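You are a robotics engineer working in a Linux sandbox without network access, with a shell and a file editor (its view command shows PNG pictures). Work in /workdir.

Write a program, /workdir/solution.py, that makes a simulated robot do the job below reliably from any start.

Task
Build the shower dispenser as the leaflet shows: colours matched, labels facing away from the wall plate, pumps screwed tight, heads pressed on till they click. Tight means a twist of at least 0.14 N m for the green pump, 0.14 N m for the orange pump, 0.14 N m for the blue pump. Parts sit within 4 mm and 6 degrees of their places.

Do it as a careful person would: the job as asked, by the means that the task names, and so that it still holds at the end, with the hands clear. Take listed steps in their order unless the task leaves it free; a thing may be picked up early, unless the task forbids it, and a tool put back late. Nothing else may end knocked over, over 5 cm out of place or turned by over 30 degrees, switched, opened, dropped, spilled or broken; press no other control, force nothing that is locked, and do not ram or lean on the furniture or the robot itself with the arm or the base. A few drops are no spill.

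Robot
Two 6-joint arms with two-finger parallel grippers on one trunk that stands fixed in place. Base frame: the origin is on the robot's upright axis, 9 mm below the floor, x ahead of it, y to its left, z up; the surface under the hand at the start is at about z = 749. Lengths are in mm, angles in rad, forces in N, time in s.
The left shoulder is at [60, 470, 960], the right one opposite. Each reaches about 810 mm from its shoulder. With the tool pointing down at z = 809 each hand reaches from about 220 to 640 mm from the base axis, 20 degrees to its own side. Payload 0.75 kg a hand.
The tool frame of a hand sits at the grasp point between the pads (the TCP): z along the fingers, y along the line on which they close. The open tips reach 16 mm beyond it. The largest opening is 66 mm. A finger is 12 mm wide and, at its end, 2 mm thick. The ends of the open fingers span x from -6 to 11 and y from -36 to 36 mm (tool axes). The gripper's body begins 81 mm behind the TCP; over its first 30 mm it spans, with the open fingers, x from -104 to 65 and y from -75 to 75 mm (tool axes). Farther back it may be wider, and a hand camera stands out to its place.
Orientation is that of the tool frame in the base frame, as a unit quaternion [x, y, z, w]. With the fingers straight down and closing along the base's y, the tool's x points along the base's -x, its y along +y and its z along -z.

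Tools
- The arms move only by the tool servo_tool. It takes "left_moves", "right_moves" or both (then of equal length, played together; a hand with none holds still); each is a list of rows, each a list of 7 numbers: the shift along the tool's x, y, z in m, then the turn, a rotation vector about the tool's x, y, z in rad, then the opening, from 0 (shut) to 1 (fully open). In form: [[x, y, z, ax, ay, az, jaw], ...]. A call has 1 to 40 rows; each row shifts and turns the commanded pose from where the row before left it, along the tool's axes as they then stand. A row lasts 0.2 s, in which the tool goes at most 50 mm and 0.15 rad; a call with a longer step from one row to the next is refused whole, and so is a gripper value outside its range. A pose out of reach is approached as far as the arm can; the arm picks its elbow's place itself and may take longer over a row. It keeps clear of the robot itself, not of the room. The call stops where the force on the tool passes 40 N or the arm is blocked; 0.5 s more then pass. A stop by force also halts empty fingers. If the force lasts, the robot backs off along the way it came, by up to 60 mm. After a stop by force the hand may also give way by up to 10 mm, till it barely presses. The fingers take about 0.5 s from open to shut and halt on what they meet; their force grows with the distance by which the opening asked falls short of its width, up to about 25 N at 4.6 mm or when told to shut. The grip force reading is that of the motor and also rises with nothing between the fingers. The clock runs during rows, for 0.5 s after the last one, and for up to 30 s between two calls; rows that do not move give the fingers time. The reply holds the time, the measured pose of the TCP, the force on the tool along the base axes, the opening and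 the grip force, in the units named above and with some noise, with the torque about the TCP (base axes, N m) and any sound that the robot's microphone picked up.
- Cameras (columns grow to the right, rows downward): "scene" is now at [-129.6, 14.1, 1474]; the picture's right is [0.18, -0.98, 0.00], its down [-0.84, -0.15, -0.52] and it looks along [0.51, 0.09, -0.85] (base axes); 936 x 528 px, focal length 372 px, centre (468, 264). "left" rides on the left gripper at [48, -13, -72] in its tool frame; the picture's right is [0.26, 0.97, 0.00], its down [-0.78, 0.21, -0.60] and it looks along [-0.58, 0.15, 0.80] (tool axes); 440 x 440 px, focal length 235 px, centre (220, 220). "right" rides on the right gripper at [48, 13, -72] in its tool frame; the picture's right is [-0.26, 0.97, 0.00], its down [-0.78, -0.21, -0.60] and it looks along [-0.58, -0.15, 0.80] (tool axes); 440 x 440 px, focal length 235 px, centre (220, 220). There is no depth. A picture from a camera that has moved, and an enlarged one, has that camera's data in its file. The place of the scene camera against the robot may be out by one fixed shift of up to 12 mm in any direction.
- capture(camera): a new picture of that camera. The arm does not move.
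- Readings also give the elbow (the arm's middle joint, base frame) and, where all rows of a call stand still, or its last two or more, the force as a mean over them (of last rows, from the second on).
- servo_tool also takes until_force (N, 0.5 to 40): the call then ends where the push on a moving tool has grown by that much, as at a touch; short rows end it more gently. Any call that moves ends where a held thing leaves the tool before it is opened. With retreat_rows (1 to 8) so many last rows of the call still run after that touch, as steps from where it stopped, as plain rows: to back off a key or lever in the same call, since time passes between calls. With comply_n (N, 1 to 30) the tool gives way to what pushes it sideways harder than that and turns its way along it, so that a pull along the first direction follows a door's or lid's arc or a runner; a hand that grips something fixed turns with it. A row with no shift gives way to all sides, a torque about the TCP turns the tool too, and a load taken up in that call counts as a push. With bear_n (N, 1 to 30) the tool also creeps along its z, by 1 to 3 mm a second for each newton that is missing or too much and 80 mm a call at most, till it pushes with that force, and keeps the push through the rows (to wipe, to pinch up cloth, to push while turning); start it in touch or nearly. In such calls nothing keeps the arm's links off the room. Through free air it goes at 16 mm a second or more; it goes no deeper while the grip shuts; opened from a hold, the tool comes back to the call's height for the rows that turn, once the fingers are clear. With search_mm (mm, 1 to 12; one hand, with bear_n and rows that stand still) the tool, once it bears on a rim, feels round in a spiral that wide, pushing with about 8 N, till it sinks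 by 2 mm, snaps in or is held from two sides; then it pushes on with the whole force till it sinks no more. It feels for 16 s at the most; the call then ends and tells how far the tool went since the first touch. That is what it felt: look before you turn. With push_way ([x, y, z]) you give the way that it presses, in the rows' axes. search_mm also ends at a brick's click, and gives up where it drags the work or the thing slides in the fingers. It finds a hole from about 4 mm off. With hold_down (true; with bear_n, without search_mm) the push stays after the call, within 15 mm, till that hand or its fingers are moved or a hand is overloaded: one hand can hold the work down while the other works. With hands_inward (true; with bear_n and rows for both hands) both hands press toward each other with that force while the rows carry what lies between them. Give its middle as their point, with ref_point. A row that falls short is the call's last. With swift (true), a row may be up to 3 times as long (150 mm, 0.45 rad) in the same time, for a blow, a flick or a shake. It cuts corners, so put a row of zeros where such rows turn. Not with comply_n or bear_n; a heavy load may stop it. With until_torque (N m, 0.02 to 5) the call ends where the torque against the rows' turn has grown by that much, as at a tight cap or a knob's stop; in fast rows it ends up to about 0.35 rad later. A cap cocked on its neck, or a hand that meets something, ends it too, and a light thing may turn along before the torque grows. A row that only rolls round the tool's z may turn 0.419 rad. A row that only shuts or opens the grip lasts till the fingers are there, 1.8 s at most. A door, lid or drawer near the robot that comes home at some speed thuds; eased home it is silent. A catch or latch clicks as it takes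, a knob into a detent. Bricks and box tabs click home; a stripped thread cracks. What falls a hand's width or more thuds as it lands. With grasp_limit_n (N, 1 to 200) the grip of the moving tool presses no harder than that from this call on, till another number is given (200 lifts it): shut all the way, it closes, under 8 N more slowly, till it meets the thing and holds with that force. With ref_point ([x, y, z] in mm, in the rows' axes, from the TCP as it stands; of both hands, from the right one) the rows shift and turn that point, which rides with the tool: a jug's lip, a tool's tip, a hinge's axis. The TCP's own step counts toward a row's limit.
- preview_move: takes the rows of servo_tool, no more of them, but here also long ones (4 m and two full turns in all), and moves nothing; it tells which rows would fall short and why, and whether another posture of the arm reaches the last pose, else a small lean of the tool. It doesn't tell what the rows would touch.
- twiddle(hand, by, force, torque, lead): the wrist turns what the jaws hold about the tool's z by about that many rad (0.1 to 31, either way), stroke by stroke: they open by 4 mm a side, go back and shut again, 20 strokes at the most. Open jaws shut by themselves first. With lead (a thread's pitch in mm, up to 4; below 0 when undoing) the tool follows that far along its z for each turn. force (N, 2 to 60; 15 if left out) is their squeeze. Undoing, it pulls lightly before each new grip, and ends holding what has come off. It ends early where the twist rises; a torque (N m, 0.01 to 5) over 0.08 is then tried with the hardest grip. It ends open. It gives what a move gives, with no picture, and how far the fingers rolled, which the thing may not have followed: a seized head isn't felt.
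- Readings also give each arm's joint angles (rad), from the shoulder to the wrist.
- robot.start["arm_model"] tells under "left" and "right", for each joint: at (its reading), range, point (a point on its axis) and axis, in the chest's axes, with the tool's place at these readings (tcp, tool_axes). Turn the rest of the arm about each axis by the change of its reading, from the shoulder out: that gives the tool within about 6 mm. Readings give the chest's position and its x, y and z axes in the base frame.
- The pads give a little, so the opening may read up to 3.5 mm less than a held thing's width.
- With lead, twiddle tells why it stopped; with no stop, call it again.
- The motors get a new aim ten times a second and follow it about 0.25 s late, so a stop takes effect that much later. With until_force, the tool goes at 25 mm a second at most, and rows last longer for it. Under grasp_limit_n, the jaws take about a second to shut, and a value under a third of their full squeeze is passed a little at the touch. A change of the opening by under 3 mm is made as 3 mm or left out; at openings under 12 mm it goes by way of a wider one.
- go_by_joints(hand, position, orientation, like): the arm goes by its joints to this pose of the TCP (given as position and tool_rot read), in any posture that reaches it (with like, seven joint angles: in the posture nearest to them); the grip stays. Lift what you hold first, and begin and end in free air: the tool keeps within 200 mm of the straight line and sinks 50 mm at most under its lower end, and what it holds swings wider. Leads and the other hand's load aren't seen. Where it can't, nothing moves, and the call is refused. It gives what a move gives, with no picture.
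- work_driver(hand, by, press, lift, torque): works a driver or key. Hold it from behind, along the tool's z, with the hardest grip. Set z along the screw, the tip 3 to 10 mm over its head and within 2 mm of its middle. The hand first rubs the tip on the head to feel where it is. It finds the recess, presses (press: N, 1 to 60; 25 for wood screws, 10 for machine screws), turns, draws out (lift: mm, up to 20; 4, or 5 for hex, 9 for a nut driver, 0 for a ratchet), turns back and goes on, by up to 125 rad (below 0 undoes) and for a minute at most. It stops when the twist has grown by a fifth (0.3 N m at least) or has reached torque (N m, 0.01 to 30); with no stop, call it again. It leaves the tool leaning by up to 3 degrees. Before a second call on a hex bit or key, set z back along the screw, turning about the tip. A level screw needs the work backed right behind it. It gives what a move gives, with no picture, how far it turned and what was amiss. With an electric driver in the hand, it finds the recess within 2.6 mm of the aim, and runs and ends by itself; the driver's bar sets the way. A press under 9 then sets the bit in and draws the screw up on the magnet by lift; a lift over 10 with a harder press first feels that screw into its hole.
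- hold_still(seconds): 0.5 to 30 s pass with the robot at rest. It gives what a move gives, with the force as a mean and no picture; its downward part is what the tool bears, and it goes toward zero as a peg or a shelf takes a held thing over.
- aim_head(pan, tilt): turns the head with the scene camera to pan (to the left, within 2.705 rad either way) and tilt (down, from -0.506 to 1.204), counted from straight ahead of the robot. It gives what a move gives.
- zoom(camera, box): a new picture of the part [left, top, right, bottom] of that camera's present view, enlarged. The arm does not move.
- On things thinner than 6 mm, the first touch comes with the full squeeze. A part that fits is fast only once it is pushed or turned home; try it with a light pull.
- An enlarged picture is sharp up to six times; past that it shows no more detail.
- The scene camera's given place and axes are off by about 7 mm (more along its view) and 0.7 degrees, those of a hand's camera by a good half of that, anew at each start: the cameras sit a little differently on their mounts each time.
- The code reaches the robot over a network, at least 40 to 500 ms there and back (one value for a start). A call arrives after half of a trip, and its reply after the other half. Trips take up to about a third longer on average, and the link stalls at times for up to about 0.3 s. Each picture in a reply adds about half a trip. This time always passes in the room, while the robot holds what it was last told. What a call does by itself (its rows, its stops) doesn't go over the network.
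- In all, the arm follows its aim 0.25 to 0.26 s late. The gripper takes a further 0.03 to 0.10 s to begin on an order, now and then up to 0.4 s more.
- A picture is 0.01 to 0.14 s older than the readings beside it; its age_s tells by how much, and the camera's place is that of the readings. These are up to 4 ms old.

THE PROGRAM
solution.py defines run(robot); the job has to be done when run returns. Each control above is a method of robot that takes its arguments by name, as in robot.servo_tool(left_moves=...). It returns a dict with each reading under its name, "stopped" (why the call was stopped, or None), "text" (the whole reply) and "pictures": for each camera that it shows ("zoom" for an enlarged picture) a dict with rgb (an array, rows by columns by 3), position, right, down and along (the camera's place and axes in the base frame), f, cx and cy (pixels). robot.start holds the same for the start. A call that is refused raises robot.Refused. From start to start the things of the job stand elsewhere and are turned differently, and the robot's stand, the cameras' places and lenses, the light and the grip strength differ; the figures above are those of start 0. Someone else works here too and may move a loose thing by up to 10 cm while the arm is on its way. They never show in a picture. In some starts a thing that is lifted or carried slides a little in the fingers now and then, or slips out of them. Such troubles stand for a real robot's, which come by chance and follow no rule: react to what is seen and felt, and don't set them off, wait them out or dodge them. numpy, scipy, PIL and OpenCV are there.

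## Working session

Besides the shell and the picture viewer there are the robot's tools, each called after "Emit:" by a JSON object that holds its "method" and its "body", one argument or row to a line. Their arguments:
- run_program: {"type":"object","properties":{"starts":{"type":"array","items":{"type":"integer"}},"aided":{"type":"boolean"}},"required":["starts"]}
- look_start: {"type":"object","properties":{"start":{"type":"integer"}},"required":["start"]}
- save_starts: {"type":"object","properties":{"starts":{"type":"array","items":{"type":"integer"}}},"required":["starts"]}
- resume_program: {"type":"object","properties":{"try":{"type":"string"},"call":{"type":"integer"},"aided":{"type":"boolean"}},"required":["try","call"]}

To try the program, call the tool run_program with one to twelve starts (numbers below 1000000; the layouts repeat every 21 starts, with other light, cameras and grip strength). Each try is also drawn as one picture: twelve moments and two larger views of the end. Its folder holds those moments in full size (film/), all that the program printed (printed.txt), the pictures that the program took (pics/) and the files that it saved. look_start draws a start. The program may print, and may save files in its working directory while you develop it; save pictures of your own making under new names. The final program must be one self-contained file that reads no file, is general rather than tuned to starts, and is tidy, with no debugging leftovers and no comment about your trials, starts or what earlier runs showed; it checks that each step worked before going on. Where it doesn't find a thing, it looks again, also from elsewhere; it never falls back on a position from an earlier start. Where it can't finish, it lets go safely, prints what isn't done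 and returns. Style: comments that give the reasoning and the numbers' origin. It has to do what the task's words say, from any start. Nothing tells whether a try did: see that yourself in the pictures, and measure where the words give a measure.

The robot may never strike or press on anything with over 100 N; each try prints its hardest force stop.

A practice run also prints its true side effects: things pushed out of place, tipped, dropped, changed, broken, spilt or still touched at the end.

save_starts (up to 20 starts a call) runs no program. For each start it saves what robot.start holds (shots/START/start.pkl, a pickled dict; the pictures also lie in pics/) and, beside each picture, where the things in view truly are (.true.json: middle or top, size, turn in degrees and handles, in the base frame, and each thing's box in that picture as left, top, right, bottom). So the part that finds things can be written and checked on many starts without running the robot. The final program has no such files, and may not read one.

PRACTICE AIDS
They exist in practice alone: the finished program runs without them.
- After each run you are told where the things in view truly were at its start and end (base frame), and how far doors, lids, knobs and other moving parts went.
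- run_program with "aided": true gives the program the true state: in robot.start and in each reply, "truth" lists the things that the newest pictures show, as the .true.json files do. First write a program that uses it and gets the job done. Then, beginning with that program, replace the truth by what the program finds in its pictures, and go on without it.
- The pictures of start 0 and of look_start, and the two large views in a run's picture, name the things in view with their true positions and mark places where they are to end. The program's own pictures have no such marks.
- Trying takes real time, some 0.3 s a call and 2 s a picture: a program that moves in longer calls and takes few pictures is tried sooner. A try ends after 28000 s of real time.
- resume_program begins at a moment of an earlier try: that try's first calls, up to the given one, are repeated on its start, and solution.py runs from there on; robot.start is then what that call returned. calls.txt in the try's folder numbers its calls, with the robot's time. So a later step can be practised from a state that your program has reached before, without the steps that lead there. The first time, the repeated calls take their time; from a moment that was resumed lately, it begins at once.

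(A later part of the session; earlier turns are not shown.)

View /workdir/pics/m.png

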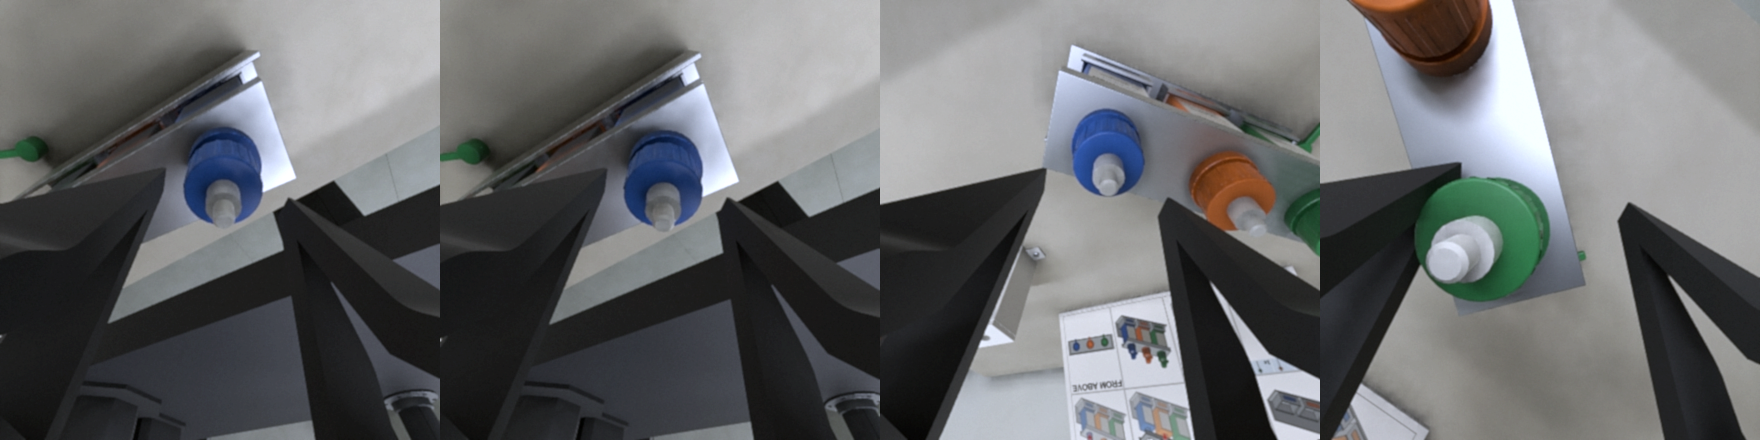

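```bash
cd /workdir && t(){ awk -v a=$2 -v b=$3 '$1>=a && $1<=b' runs/045_start$1/trace.txt | grep -v "STAGE\|  <" | cut -c1-${4:-140}; echo; }; t 14 118 123; t 14 146 148; t 14 264 270;  t 14 284 294; t 12 391 416
```

```text
118   233  gripped bracket 3.2 of 3 force 32.4
119   237     mv l T [453. -35. 789.] miss [-1.3 -0.4 -2.3] [ 2  3  2  1 -4 -2] F [ 17 -16 -10] op 3.2
120   239     mv l   [450. -32. 812.] miss [ -4.    2.9 -12.7] [ 3 13 10 -7 -3  6] F [  3  -3 -14] op 3.2
121   239   look l br:0.88 pl:0.86 opu:0.38 opu:0.36 in hand [-0.7 -0.1  0.4 -0.1  0.2 -0.1]
121   239  bring bracket GOAL [400.  240.  734.4] -30
122   241     mv l   [444. -31. 822.] miss [  29.1 -289.4   -7.5] [  231    25   -18   730 -1028  1866] F [ 2 -2 -2] op 3.2
122   241 SETBACK the left arm was stopped: stopped in row 4 (left hand): the force on the tool passed its limit at 40 N (the readings are f
123   242  bring bracket relay [510.  165.  734.4] 105

146   285     mv l   [452. -35. 814.] miss [ -2.2   2.4 -11.2] [  1  11  16   7 -14  -1] F [  6  -6 -14] op 3.2
147   285   look l br:0.82 pl:0.85 opu:0.46 in hand [ 0.2 -0.  -0.4  0.1  0.5  0.1]
147   285  bring bracket GOAL [400.  260.  734.3] -30
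148   287     mv l   [444. -31. 822.] miss [  28.4 -311.3   -9.5] [  268    59   -80   753 -1007  1895] F [-3  4 -2] op 3.2
148   287 SETBACK the left arm was stopped: stopped in row 4 (left hand): the force on the tool passed its limit at 40 N (the readings are f

264   504     mv l   [446. -40. 797.] miss [0.2 2.6 0.1] [ -5  -6  12  11   0 -10] F [-11  10   5] op 16.2
265   505     mv l T [446. -47. 789.] miss [ 0.1 -1.3 -0.8] [  2   6 -10  -7   3  12] F [-12  12   4] op 16.2
266   507  gripped bracket 3.2 of 3 force 33.0
267   508     mv l   [442. -45. 814.] miss [ -3.7   0.6 -11.4] [ 4 19 -5 -9  6 10] F [ 15 -15 -14] op 3.2
268   508   look l br:0.84 pl:0.82 opu:0.32 opu:0.51 in hand [ 0.8 -0.3  1.8 -0.3 -0.2  0. ]
268   508  bring bracket GOAL [400. 260. 734.] -30
269   516     mv l   [418. 281. 833.] miss [1.4 1.2 3.1] [-5 -8  1  2  0  0] F [-7  4 -1] op 3.2
270   516   look l br:0.87 gco:0.83 in hand [ 1.2  0.1  1.3 -0.2 -0.4 -0.3]

284   542     mv l   [679. 134. 934.] miss [-1.2 -0.3 -3.3] [  1   2   6  11   0 -12] F [-12   6   5] op 65.8
285   542   look l gbo:0.76 gbo:0.76
285   542  plan green bottle left w 24 at [707.5 108.  871. ] tilt 65 q [ 0.4  1.   0.9  1.3  0.3 -1.4] cost 3.3
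286   545     mv l   [692. 122. 912.] miss [0.3 0.8 0.9] [ -1  -2   2   6   1 -11] F [-11   5   6] op 36.8
287   546     mv l   [696. 118. 903.] miss [ 1.1  0.4 -1.4] [ -1   5  -7 -15   0  16] F [-14   7   5] op 36.8
288   546   look l gbo:0.74
289   548     mv l   [705. 107. 883.] miss [-0.5 -0.   0.9] [  1  -4   2 -13   0  14] F [-15   8   6] op 36.8
290   550     mv l T [709. 104. 875.] miss [ 1.1 -0.2  0. ] [ 0  4 -6  7 -2 -2] F [-14   7   7] op 36.8
291   551  gripped green bottle 22.3 of 24 force 33.3
292   554     mv l   [709. 102. 912.] miss [ 0.6 -1.5  1.9] [  0   3  -7  23   2 -17] F [ 6 -2 -1] op 0.0
293   556     mv l   [680. 132. 951.] miss [ 1.  -1.6 16.7] [  2 -20  -4  12  -4 -10] F [19 -8 -8] op 0.0
293   556 SETBACK the green bottle has left the fingers ['fit_bottle', 'fit', 'bring', 'pick', '__exit__', 'venture', 'move']

391   586     mv l T [333. -49. 775.] miss [-0.4 -1.4  2.1] [ 0 -6  3  1 -7 -3] F [-5 12  6] op 46.6
392   587  gripped blue pump 31.4 of 34 force 33.5
393   589     mv l   [333. -48. 806.] miss [-0.  -0.6 -1.3] [ 1  1  4 -6 -8  0] F [ 1 -2 -8] op 31.4
394   589   look l bpu:0.79 bpu:0.81 in hand [-0.3  0.2 -0.9  0.6  0.2  0.3]
394   589  bring blue pump GOAL [475.4 171.  883.3] -105
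395   592     mv l   [344. -28. 950.] miss [-124.2 -208.4 -101.6] [  946   187   -62 -1565  -359  -450] F [ 1 -6  2] op 0.0
395   592 SETBACK the left arm was stopped: stopped in row 5 (left hand): the held thing left the tool; the commanded pose is now the measur
398   596     mv l   [ 319.  -24. 1031.] miss [-0.2  0.7 10.9] [  4 -21   7 -14  -7   8] F [ 2 -1 -7] op 12.9
399   602     mv l   [ 299.  642. 1060.] miss [-0.6  0.6  0.3] [-3  3 -4  0  6 -2] F [9 6 4] op 12.9
405   602   look s gbo:0.70 bbo:0.81 br:0.51 pl:0.64 gpu:0.83 opu:0.82 bpu:0.01 bpu:0.01 gco:0.80 oco:0.82 bco:0.82 ohe:0.85 bhe:0.18 bhe:0.
405   602  plan blue pump right w 34 at [402.4   1.3 763.5] tilt 23 q [ 0.8  0.9  1.2  0.4  0.8 -1.9] cost 1.6
406   616     mv r   [397.  -5. 844.] miss [0.1 3.2 0.8] [  4   7 -17  -4   7   5] F [-11 -10   2] op 65.5
407   616   look r gbo:0.65 obo:0.77 bbo:0.66 br:0.59 gpu:0.73 gco:0.48 bpu:0.66 bpu:0.66
407   616  plan blue pump right w 34 at [401.2   1.2 765.2] tilt 23 q [ 0.9  0.9  1.2  0.4  0.8 -1.9] cost 1.0
408   620     mv r   [394.  -3. 803.] miss [ 0.1 -2.2 -0.3] [ -5  -4  12  12  -4 -16] F [1 1 4] op 46.6
409   621     mv r   [393.  -0. 796.] miss [-0.4 -0.2  0.2] [ 0 -2  4  1 -2 -4] F [2 1 3] op 46.6
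410   621   look r bpu:0.63
411   622     mv r   [393.   3. 780.] miss [ 0.5 -0.5 -0.6] [ 0  3 -5 -7  5  7] F [ -9 -10   4] op 46.6
412   624     mv r T [393.   5. 773.] miss [1.3 0.3 0.9] [-1 -1 -1 -3 -3  0] F [ -7 -10   4] op 46.6
413   625  gripped blue pump 31.8 of 34 force 33.2
414   627     mv r   [392.   7. 807.] miss [-0.3  1.9 -0.4] [ 3  2 -3 -1 -5 -1] F [ 1  0 -1] op 0.0
415   628     mv r   [400.  -2. 857.] miss [ 2.7  3.9 12.3] [  0 -11 -19   1  11   2] F [ 2  2 -9] op 0.0
415   628 SETBACK the blue pump has left the fingers ['fit_pump', 'fit', 'bring', 'pick', '__exit__', 'venture', 'move']
```

```bash
cd /workdir && ls src dev && wc -l src/*.py && cat src/90_job.py
```

```text
dev:
ba.pkl
ba.py
ba2.py
bal.py
build.py
cov.py
cov2.py
crop.py
dims.json
dry.py
e1.py
e10.py
e11.py
e12.py
e13.py
e2.py
e20.py
e21.py
e22.py
e3.py
e4.py
e5.py
e6.py
e7.py
e8.py
e9.py
g.sh
hook.py
hops.py
kin0.py
lay.py
lib.py
mont.py
refit.py
s.py
show.py
sub.py
t1.py
t10.py
t11.py
t12.py
t13.py
t14.py
t15.py
t16.py
t2.py
t3.py
t4.py
t5.py
t6.py
t7.py
t8.py
t9.py
vis0.py

src:
00_head.py
10_geometry.py
20_shapes.py
30_vision.py
40_kinematics.py
50_world.py
55_parts.py
60_sight.py
65_arm.py
70_room.py
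75_grasps.py
78_scout.py
80_handler.py
90_job.py
    21 src/00_head.py
    96 src/10_geometry.py
   242 src/20_shapes.py
   295 src/30_vision.py
    61 src/40_kinematics.py
   150 src/50_world.py
    74 src/55_parts.py
   299 src/60_sight.py
   171 src/65_arm.py
    89 src/70_room.py
   215 src/75_grasps.py
   158 src/78_scout.py
   265 src/80_handler.py
   442 src/90_job.py
  2578 total

# ---------------------------------------------------------------------------------------------
# The job
# ---------------------------------------------------------------------------------------------

# How each kind of part goes on, in heights above a bottle's bottom, as measured on built-up parts.
#   seat:   where it comes to rest by its own weight
#   rim:    the edge that it has to get past
#   levels: those of its own sections that can catch on that edge, in the order in which they meet it
#   slack:  how far off the middle it may be there
#   lever:  how far from its middle it can hang on that edge
#   drop:   how far above its seat it is let go, so that the fingertips touch nothing
Fitting = collections.namedtuple("Fitting", "seat rim levels slack lever drop")
PUMP_HOME, PITCH = 129.2, 3.0  # a pump screws down from its seat to here, in three turns
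FITTINGS = {"bottle": Fitting(0, LIP - FLOOR, [0], 1.2, 12, 0),
            "plate": Fitting(102.5, MOUTH, [PLATE_UNDERSIDE], 0.7, 75, 0.5),
            "collar": Fitting(119.5, MOUTH, [0], 0.7, 12, 4.5),
            "pump": Fitting(138, MOUTH, [TUBE_END, -21, 0], 1, 12, 1),
            "head": Fitting(PUMP_HOME + STEM_TOP - 4, PUMP_HOME + STEM_TOP, [0], 0.7, 0, 0)}
POCKET_PLAY = np.array([0.4, 0.4, 0.05, 0.005, 0.005, 0.015])
SEATED = np.array([0.7, 0.7, 0.4, 0.008, 0.008, FREE])  # the play of a part that is seen to sit
CAP_GRIP = 20.5  # height of the TCP above a cap's lower rim, at which the tips stay clear of the collar
# The twist to screw to (N m): the task's 0.14, the wrist's friction of 0.03, and twice the reading's noise.
TIGHT = 0.25
SPOUT_SLACK = np.radians(2.5)  # under half of the task's 6 degrees
FINISHED_SHAPE = block_shape((-118, -34, 0), (118, 32, 165), TABLE)


class Necks:
    """The frame, level with the bottles' bottoms, that best fits their three mouths as they lean in the pockets."""

    def __init__(self, bottles):
        self.bottles = bottles

    @property
    def pose(self):
        mouths = np.array([carry(bottle.pose, (0, 0, MOUTH)) for bottle in self.bottles])
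        along = turn("z", np.arctan2(*(mouths[2] - mouths[0])[1::-1]))
        misses = mouths @ along[:3, :3] - [(x, 0, MOUTH) for x in STATION.values()]
        return along @ shift(*(misses.min(0) + misses.max(0)) / 2)


class Builder(Handler):
    """The steps of the leaflet. Each can be begun anew after a setback."""

    def __init__(self, robot):
        super().__init__(robot)
        self.bracket, self.site = self.parts["bracket", METAL], Place(self.table, np.eye(4))
        self.destinations[self.bracket] = self.site
        for (kind, material), part in self.parts.items():
            if fitting := FITTINGS.get(kind):
                seat = shift(STATION.get(material, 0), POCKET_Y, FLOOR + fitting.seat)
                self.destinations[part] = Place(self.site, seat, fitting.rim - fitting.seat - fitting.levels[0] + 5)

    def steps(self):
        def each(task, action):
            return [(task.format(name), functools.partial(action, colour)) for colour, name in COLOURS.items()]

        return [("find the parts", self.take_stock), ("get at the parts", self.free_parts),
                ("stand the bracket within reach", self.place_bracket),
                *each("put the {} bottle in", self.fit_bottle), ("put the neck plate on", self.fit_plate),
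                *each("put the {} collar on", self.fit_collar), *each("put the {} pump in", self.fit_pump),
                *each("screw the {} pump tight", self.screw_pump), *each("press the {} head on", self.fit_head)]

    def persist(self, task, action):
        """Tries a step until it works, freeing the hands after each setback. Returns whether it did."""
        for _ in range(7):
            try:
                action()
                trace("stage", self, task)
                return True
            except Setback as setback:
                print(f"Trying to {task}: {setback}")
                trace("setback", self, setback)
            for arm in 2 * self.arms:
                with contextlib.suppress(Setback):
                    if arm.held:
                        self.free_hand(arm)
        return False

    def take_stock(self):
        self.survey()
        for arm in self.arms[::-1]:
            self.calibrate(arm)
        for part in self.parts.values():
            # What stays hidden now is looked for again when its turn comes, with fewer things on the table.
            with contextlib.suppress(Setback):
                if not part.known:
                    self.search(part)

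    def can_take(self, part, items):
        return Planner(self.room, part, None, grasps_for(part.kind)).least_cost(Place(part, np.eye(4)), items) < 6

    def hemmed_in(self):
        """The small parts that are hard to take, even when all that can be taken is out of the way."""
        left = [part for part in self.sight.loose() if part.kind in ("collar", "pump", "head")]
        while True:
            gone = set(self.sight.loose()) - set(left)
            free = [part for part in left if self.can_take(part, self.room.items(part, *gone))]
            if not free:
                return left
            left = [part for part in left if part not in free]

    def free_parts(self):
        """Pushes hemmed-in parts into the open while the bottles are still loose to do it with."""
        for part in self.hemmed_in():
            self.examine(part)
        for _ in range(6):
            if not any(self.push_free(part) for part in self.hemmed_in()):
                break

    def choose_site(self):
        """The best pose for the bracket on the table. One hand has to point straight down over every pocket,
        to screw and to press; the other should reach there too, and few things should have to make way."""
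        bracket, table = self.bracket, self.table.pose
        poses = level_poses(np.arange(280, 560, 20), np.arange(-440, 441, 20), full_circle(24))
        pockets = carry_each(poses, np.array([(x, 0, 0) for x in STATION.values()]))
        radii = np.array([np.linalg.norm((pockets - arm.model.shoulder[:3, 3])[..., :2], axis=-1) for arm in self.arms])
        keep = (radii.max(2).min(0) < 510) & (radii.min((0, 2)) > 300)
        poses, costs = poses[keep], np.maximum(radii.max((0, 2)) - 700, 0)[keep] / 35
        outline = carry_each(table @ poses, grid(np.linspace(-118, 118, 9), (-32, 0, 32), (10,)))
        fixed = self.room.items(*self.sight.loose())
        costs[(clearance(fixed, outline, 70) < 0) | (self.sight.inside_rim(outline).min(1) < 55)] = np.inf
        for part in self.clearable(bracket):
            crowding = 1 / (1 + np.exp(clearance([part.item], outline, 55 if part.kind == "plate" else 40) / 6))
            costs += crowding * (RELAY_COST if self.can_take(part, self.room.items(part)) else 2 * CLEARING_COST)
        planner = Planner(self.room, bracket, None, grasps_for("bracket"))
        taking = planner.costs(Place(bracket, np.eye(4)), fixed)
        putting = np.array([reach_costs(arm, bracket, (table @ poses)[:, None] @ planner.tools, LIFT) for arm in self.arms])
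        costs += np.minimum((taking + putting).min((0, 2)), taking.min() + putting.min((0, 2)) + CLEARING_COST)
        trace("say", "SITE", costs.min(), poses[costs.argmin()][:2, 3], np.degrees(heading(poses[costs.argmin()])))
        if not np.isfinite(costs.min()):
            raise Setback("there is no place to take the bracket to")
        return poses[costs.argmin()]

    def crowds_site(self, part):
        """Whether the part lies where the dispenser will stand, or so close that no hand will get at it."""
        finished = FINISHED_SHAPE, self.site.pose
        if clearance([finished], carry(part.pose, part.shape.skin), 30 if part.kind == "bottle" else 15) < 0:
            return True
        fixed = self.room.items(self.bracket, *self.sight.loose())
        return part.kind != "bottle" and self.can_take(part, fixed) and not self.can_take(part, [*fixed, finished])

    def place_bracket(self):
        bracket = self.bracket
        bracket.movable, self.room.reserved = True, []
        if bracket in self.lost or not bracket.known:
            self.search(bracket)
        self.site.local = self.choose_site()
        self.room.reserved = [(bracket, (FINISHED_SHAPE, self.site.pose))]
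        for part in self.clearable(bracket):
            if self.crowds_site(part):
                self.put_aside(part)
        self.set_down(*self.bring(bracket, self.site))
        bracket.movable = False

    def shaken(self):
        """Tells the map that the dispenser was touched, so that its parts may have shifted within their play."""
        self.kalman.loosen(self.bracket, 0.2 * TOUCHED)
        for part in self.sight.known():
            if part.holder is self.bracket:
                self.kalman.loosen(part, POCKET_PLAY)

    def look_ahead(self, arm, holder):
        """Sees how the load sits in the fingers, and that the part that is to take it is still there."""
        verdicts = self.check_grip(arm, [holder])
        if verdicts[holder] is False and not any(verdicts[other] for other in verdicts if other.footing is self.bracket):
            raise Setback(f"the {holder.name} is not where it was")

    def look_from_beside(self, arm, place, entry, holder):
        """A small part hides the rim below it, which has its own colour, so the hand steps back to see both."""
        rim, hover, part = shift(z=entry) @ place.pose, self.above(arm, place, entry + 20), arm.held

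        def drawback(tool):
            eye = inverse(tool @ arm.camera.local)
            rays = unit(carry(eye @ rim, 5 * CUBE))
            hidden = cast_scene([(part.shape, eye @ tool @ part.local)], rays)[0] < FAR
            return hidden.mean() + rays[:, 1].mean() + FAR * ~within_range(arm.model.solve(tool))

        beside = min((shift(40 * np.cos(a), 40 * np.sin(a)) @ hover for a in full_circle(24)), key=drawback)
        arm.move([limited(arm.model.solve(tool)) for tool in (hover, beside)], 2 * SLOW)
        self.look_ahead(arm, holder)
        self.check_grip(arm, close_on=np.vstack([part.surroundings(4), carry(rim, 20 * CUBE - (0, 0, 20))]))
        arm.move([limited(arm.model.solve(self.above(arm, place, entry + height))) for height in (20, 10)], SLOW)

    def dip(self, arm, place, level, nudge):
        """Lines the held part up just above the rim and bears down lightly. Returns whether it went in.

        Friction holds a part on the rim's chamfer, so one that stays up is stirred.
        """
        part = arm.held
        fitting = FITTINGS[part.kind]
        entry, point = fitting.rim - fitting.seat - level, carry(part.local, (0, 0, level))
        home_in(arm, nudge @ self.above(arm, place, entry + 3), fitting.slack, point)
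        q = arm.nearest(nudge @ self.above(arm, place, entry - 7), point)
        arm.move([q], CREEP, touching=True)
        self.shaken()
        for radius in (0, 1.5, 3):
            if radius:
                arm.stir(q, radius)
            if fitting.lever:
                self.check_grip(arm, parts=[part])
            depth = entry + place.pose[2, 3] - part.pose[2, 3] - lean(part.pose) * fitting.lever
            trace("say", "STIR" if radius else "FEED", part.name, part.pose[:3, 3] - place.pose[:3, 3] - (0, 0, entry), np.degrees(lean(part.pose)).round(1), "depth %.1f" % depth, level, "elbow %.2f" % arm.q[2])
            if depth > 2.3:
                return True
        return False

    def feed(self, arm, place, level, holder):
        """Lowers the held part until its section at this level is past the rim. The arm lands about as far
        off as the parts have play, so it may have to hop up and dip again."""
        part = arm.held
        entry = FITTINGS[part.kind].rim - FITTINGS[part.kind].seat - level
        for hop in range(7):
            small = part.kind in ("collar", "head")
            arm.move(arm.line_to(self.above(arm, place, entry + (16 if small else 10))), SLOW)
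            if hop and part.kind == "head":
                # A head that is on after all clings to its stem, and has now lifted the pump with it.
                if self.sight.follow(arm.camera, self.sight.picture(arm.camera), holder, [STILL]) is False:
                    return
            if small:
                self.look_from_beside(arm, place, entry, holder)
            else:
                self.look_ahead(arm, holder)
            # After two misses the map itself may be off, so the aim spirals outwards.
            if self.dip(arm, place, level, shift(*0.4 * max(hop - 1, 0) * turn("z", 2.4 * hop)[:3, 0])):
                return
        raise Setback(f"the {part.name} does not go in")

    def inspect(self, part, arm=None):
        """Whether a part of the dispenser is seen where the map has it, by this hand or else from two other sides."""
        eyes = []
        while len(eyes) < 3:
            if eyes or not arm:
                arm = self.view(carry(part.pose, part.shape.skin), 140 + part.shape.reach, eyes)
            eyes.append(arm.camera.pose[:3, 3])
            if self.look(arm, [part])[1][part] or self.look(arm, [part], part.surroundings(12))[1][part]:
                return True
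        return False

    def sits_near(self, part, holder, place, arm=None):
        """Whether the part is seen at its place or stuck on the way there. If so, it rides on its holder in the map."""
        last = part.pose
        for height, sigma in ((0, [1.5, 1.5, 2, 0.03, 0.03, 0.08]), (min(place.travel, 30) / 2, [4, 4, 10, 0.15, 0.15, 0.2])):
            self.kalman.reset(part, holder, inverse(holder.pose) @ shift(z=height) @ place.pose, sigma)
            if self.inspect(part, None if height else arm):
                self.lost.discard(part)
                return True
        self.kalman.reset(part, None, last, MOVED)
        self.lost.add(part)
        return False

    def fit(self, part, holder, base, local):
        """Puts a part on at a pose in the base's frame, and sees that it sits there."""
        fitting, place = FITTINGS[part.kind], Place(base, local, self.destinations[part].travel)
        # A part that left the fingers right above its place may have fallen into it.
        fell = part in self.lost and np.linalg.norm((part.pose - place.pose)[:2, 3]) < 20
        if not (fell and self.sits_near(part, holder, place)):
            arm, place = self.bring(part, place)
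            with venture(arm):
                for level in fitting.levels:
                    self.feed(arm, place, level, holder)
                arm.move(arm.line_to(self.above(arm, place, fitting.drop)), CREEP, touching=True)
            trace("say", "DOWN", part.pose[:3, 3] - place.pose[:3, 3])
            self.release(arm)
            self.lost.add(part)
            self.shaken()
            withdraw(arm)
            if not self.sits_near(part, holder, place, arm):
                raise Setback(f"the {part.name} is not at its place")
        miss = inverse(place.pose) @ part.pose
        trace("say", "RESULT", part.name, to_twist(miss) * (1, 1, 1, 57, 57, 57))
        if abs(miss[:3, 3]).max() > 4 or lean(miss) > np.radians(8):
            raise Setback(f"the {part.name} does not sit right")
        self.kalman.pin(part, holder, inverse(holder.pose) @ place.pose, SEATED)

    def fit_bottle(self, colour):
        bottle = self.parts["bottle", colour]
        if not any(part.holder is self.bracket for part in self.sight.known()):
            self.survey()
            if np.linalg.norm(to_twist(inverse(self.site.pose) @ self.bracket.pose) * np.repeat((1, 75), 3)) > 30:
                self.place_bracket()
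        self.fit(bottle, self.bracket, self.bracket, self.destinations[bottle].local)
        label = carry(bottle.pose, grid(np.linspace(-16, 16, 5), [-23], np.linspace(55, 100, 5)))
        camera = self.view(label, 200).camera
        picture = self.sight.picture(camera, bottle.surroundings(20))
        shown = picture.label_at(picture.pixels(carry(inverse(camera.pose), label)))
        trace("say", "LABEL", (shown == colour).mean(), (shown == BLACK).mean())
        if (shown == colour).sum() > 0.6 * (shown != BLACK).sum():
            bottle.local = bottle.local @ turn("z", np.pi)
            raise Setback(f"the label of the {bottle.name} faces the wall plate")

    def fit_plate(self):
        necks = Necks([self.parts["bottle", colour] for colour in COLOURS])
        self.fit(self.parts["plate", METAL], self.bracket, necks, shift(z=FITTINGS["plate"].seat))

    def fit_collar(self, colour):
        bottle = self.parts["bottle", colour]
        self.fit(self.parts["collar", colour], bottle, bottle, shift(z=FITTINGS["collar"].seat))

    def fit_pump(self, colour):
        bottle = self.parts["bottle", colour]
        self.fit(self.parts["pump", colour], bottle, bottle, shift(z=FITTINGS["pump"].seat))

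    def from_above(self, part, headings):
        """The arm and the attitude, among these headings, that best point straight down over a part."""
        attitudes = np.array([turn("z", a) @ turn("y", np.pi) for a in headings])
        q = np.array([arm.model.solve(shift(*carry(part.pose, (0, 0, 30))) @ attitudes) for arm in self.arms])
        number, choice = np.unravel_index((strain(q) + FAR * ~within_range(q)).argmin(), q.shape[:2])
        return self.arms[number], attitudes[choice]

    def wound_back(self, arm, pump):
        """The tool's pose on the pump's cap, with the wrist rolled anticlockwise nearly to its stop."""
        cap = shift(*carry(pump.pose, (0, 0, CAP_GRIP)))
        tools = np.array([cap @ turn("z", a) @ turn("y", np.pi) for a in full_circle(72)])
        return tools[abs(arm.model.solve(tools)[:, 5] + arm.side * 2.85).argmin()]

    @staticmethod
    def tighten(arm):
        """Turns on in small steps, bearing down so that the dispenser does not turn along. Returns the twist reached."""
        arm.play([arm.q] * 3, touching=True, pushes=[3, 6, 8])
        for _ in range(9):
            twists = []
            for angle in (0.04, 0, 0):
                arm.roll(angle)
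                twists.append(arm.twist)
            trace("say", "TWIST", *np.round(twists, 2))
            if np.mean(twists) > TIGHT:
                break
        return np.mean(twists)

    def screw_pump(self, colour):
        """Screws a pump down in strokes of nearly a turn, until the twist rises with its cap on the collar."""
        pump, stroke = self.parts["pump", colour], 5.7
        arm = self.from_above(pump, full_circle(4))[0]
        arm.jaw = 48
        self.travel(arm, arm.model.solve(shift(z=50) @ self.wound_back(arm, pump)))
        if self.look(arm, [pump])[1][pump] is False and not self.inspect(pump):
            raise Setback(f"the {pump.name} is not where it was")
        with venture(arm):
            for _ in range(6):
                tool = self.wound_back(arm, pump)
                arm.move([arm.model.solve(shift(z=22) @ tool)], FAST)
                settle(arm, tool, 0.9, (0, 0, 10))
                arm.set_jaw(0)
                if arm.opening < 29:
                    raise Setback(f"the fingers missed the {pump.name}")
                end = arm.nearest(shift(z=-PITCH * stroke / (2 * np.pi)) @ arm.model.pose, (0, 0, 10))
                end[5] = arm.q[5] + arm.side * stroke
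                resisted = arm.play(np.linspace(arm.q, end, MOST_ROWS + 1)[1:], touching=True, until_torque=0.1)
                twist = self.tighten(arm) if resisted or arm.twist > 0.15 else 0
                arm.play([arm.q], touching=True)
                arm.set_jaw(48)
                arm.move(arm.line_to(shift(z=25) @ arm.model.pose), SLOW)
                self.shaken()
                self.kalman.loosen(pump, [0.2, 0.2, 3, 0.005, 0.005, 0])
                self.look(arm, [pump])
                trace("say", "SCREW", pump.name, pump.local[:3, 3], resisted and resisted[:20], "%.2f" % twist)
                if twist > TIGHT and pump.local[2, 3] < PUMP_HOME + 2.5:
                    self.kalman.pin(pump, pump.holder, shift(z=PUMP_HOME) @ turn("z", heading(pump.local)), SEATED)
                    return withdraw(arm)
        raise Setback(f"the {pump.name} does not get tight")

    def spout_error(self, head):
        """How far the spout is turned from facing straight away from the wall plate."""
        return heading(inverse(self.bracket.pose) @ head.pose)

    def look_down_on(self, head):
        """Brings a hand, pointing straight down, to above a head, and sees how that is turned."""
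        arm, attitude = self.from_above(head, heading(head.pose) + np.pi * np.array([-0.5, 0.5]))
        arm.jaw = 50
        self.travel(arm, arm.model.solve(shift(*carry(head.pose, (0, 0, 60))) @ attitude))
        self.look(arm, [head])
        if not self.look(arm, close_on=head.surroundings(15))[1][head] and not self.inspect(head):
            self.kalman.hand_over(head, None)
            self.lost.add(head)
            raise Setback(f"the {head.name} is not on its pump")
        trace("say", "SPOUT", head.name, "%.1f" % np.degrees(self.spout_error(head)), head.local[:3, 3])
        return arm, attitude

    def turn_spout(self, arm, attitude, head):
        """Turns a head that sits loosely on its stem; once it has clicked, it is locked to the pump."""
        error, arm.jaw = self.spout_error(head), 36
        with venture(arm):
            settle(arm, shift(*carry(head.pose, (0, 0, TIP_REACH + 4))) @ attitude, 0.8, (0, 0, 10))
            arm.set_jaw(0)
            arm.move([arm.q + arm.side * error * np.eye(6)[5]], CREEP, touching=True)
            arm.set_jaw(36)
        arm.move(arm.line_to(shift(z=40) @ arm.model.pose), SLOW)
        head.local = head.local @ turn("z", -error)
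        self.kalman.loosen(head, [0.1, 0.1, 0.5, 0.005, 0.005, 0.08])
        self.shaken()

    def press(self, arm, attitude, head):
        """Presses on a head with the nearly shut fingertips, harder and harder, until its click is heard."""
        tool = shift(*carry(head.pose, (0, 0, HEAD_TOP))) @ attitude @ shift(*-TIPS)
        arm.set_jaw(6)
        with venture(arm):
            settle(arm, shift(z=3) @ tool, 1)
            arm.move([arm.nearest(shift(z=-1) @ tool, TIPS)], CREEP, touching=True)
        tool = shift(*carry(arm.model.pose, TIPS) - carry(tool, TIPS)) @ tool
        for push in range(4, 38, 3):
            # The wrist takes back what the big joints give sideways, which would tip the dispenser over.
            level = shift(z=arm.model.pose[2, 3] - tool[2, 3]) @ tool
            q = np.r_[arm.model.solve(level)[:3], arm.nearest(level, TIPS, wrist_only=True)[3:]]
            stopped = arm.play([q] * 2, touching=True, pushes=(push - 1.5, push))
            clicked = re.search("heard.*(snap|click)", arm.reply["text"])
            trace("say", "PRESS", push, carry(arm.model.pose, TIPS) - carry(tool, TIPS), arm.reply[arm.name + "_ft_force"])
            if clicked or stopped or np.linalg.norm((carry(arm.model.pose, TIPS) - carry(tool, TIPS))[:2]) > 7:
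                break
        if not stopped:
            arm.play([q] * 3, touching=True, pushes=(0.6 * push, 0.3 * push, 1))
        arm.move(arm.line_to(shift(z=25) @ tool), SLOW)
        self.kalman.loosen(head, [0.1, 0.1, 4, 0.005, 0.005, 0.03])
        self.shaken()
        return clicked

    def fit_head(self, colour):
        head, pump = self.parts["head", colour], self.parts["pump", colour]
        if head.holder is not pump:
            facing_out = turn("z", heading(inverse(pump.pose) @ self.bracket.pose))
            self.fit(head, pump, pump, shift(z=FITTINGS["head"].seat - PUMP_HOME) @ facing_out)
        for _ in range(4):
            arm, attitude = self.look_down_on(head)
            if abs(self.spout_error(head)) < SPOUT_SLACK:
                break
            self.turn_spout(arm, attitude, head)
        else:
            raise Setback(f"the spout of the {head.name} does not come round")
        if not self.press(arm, attitude, head):
            raise Setback(f"the {head.name} has not clicked")
        self.look_down_on(head)


def run(robot):
    builder = Builder(robot)
    steps = builder.steps()
    while steps and builder.persist(*steps[0]):
        del steps[0]
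    for arm in builder.arms:
        builder.persist(f"take the {arm.name} hand away", functools.partial(builder.park, arm))
    print("Not done: " + ", ".join(task for task, _ in steps) if steps else "The dispenser is built.")
```

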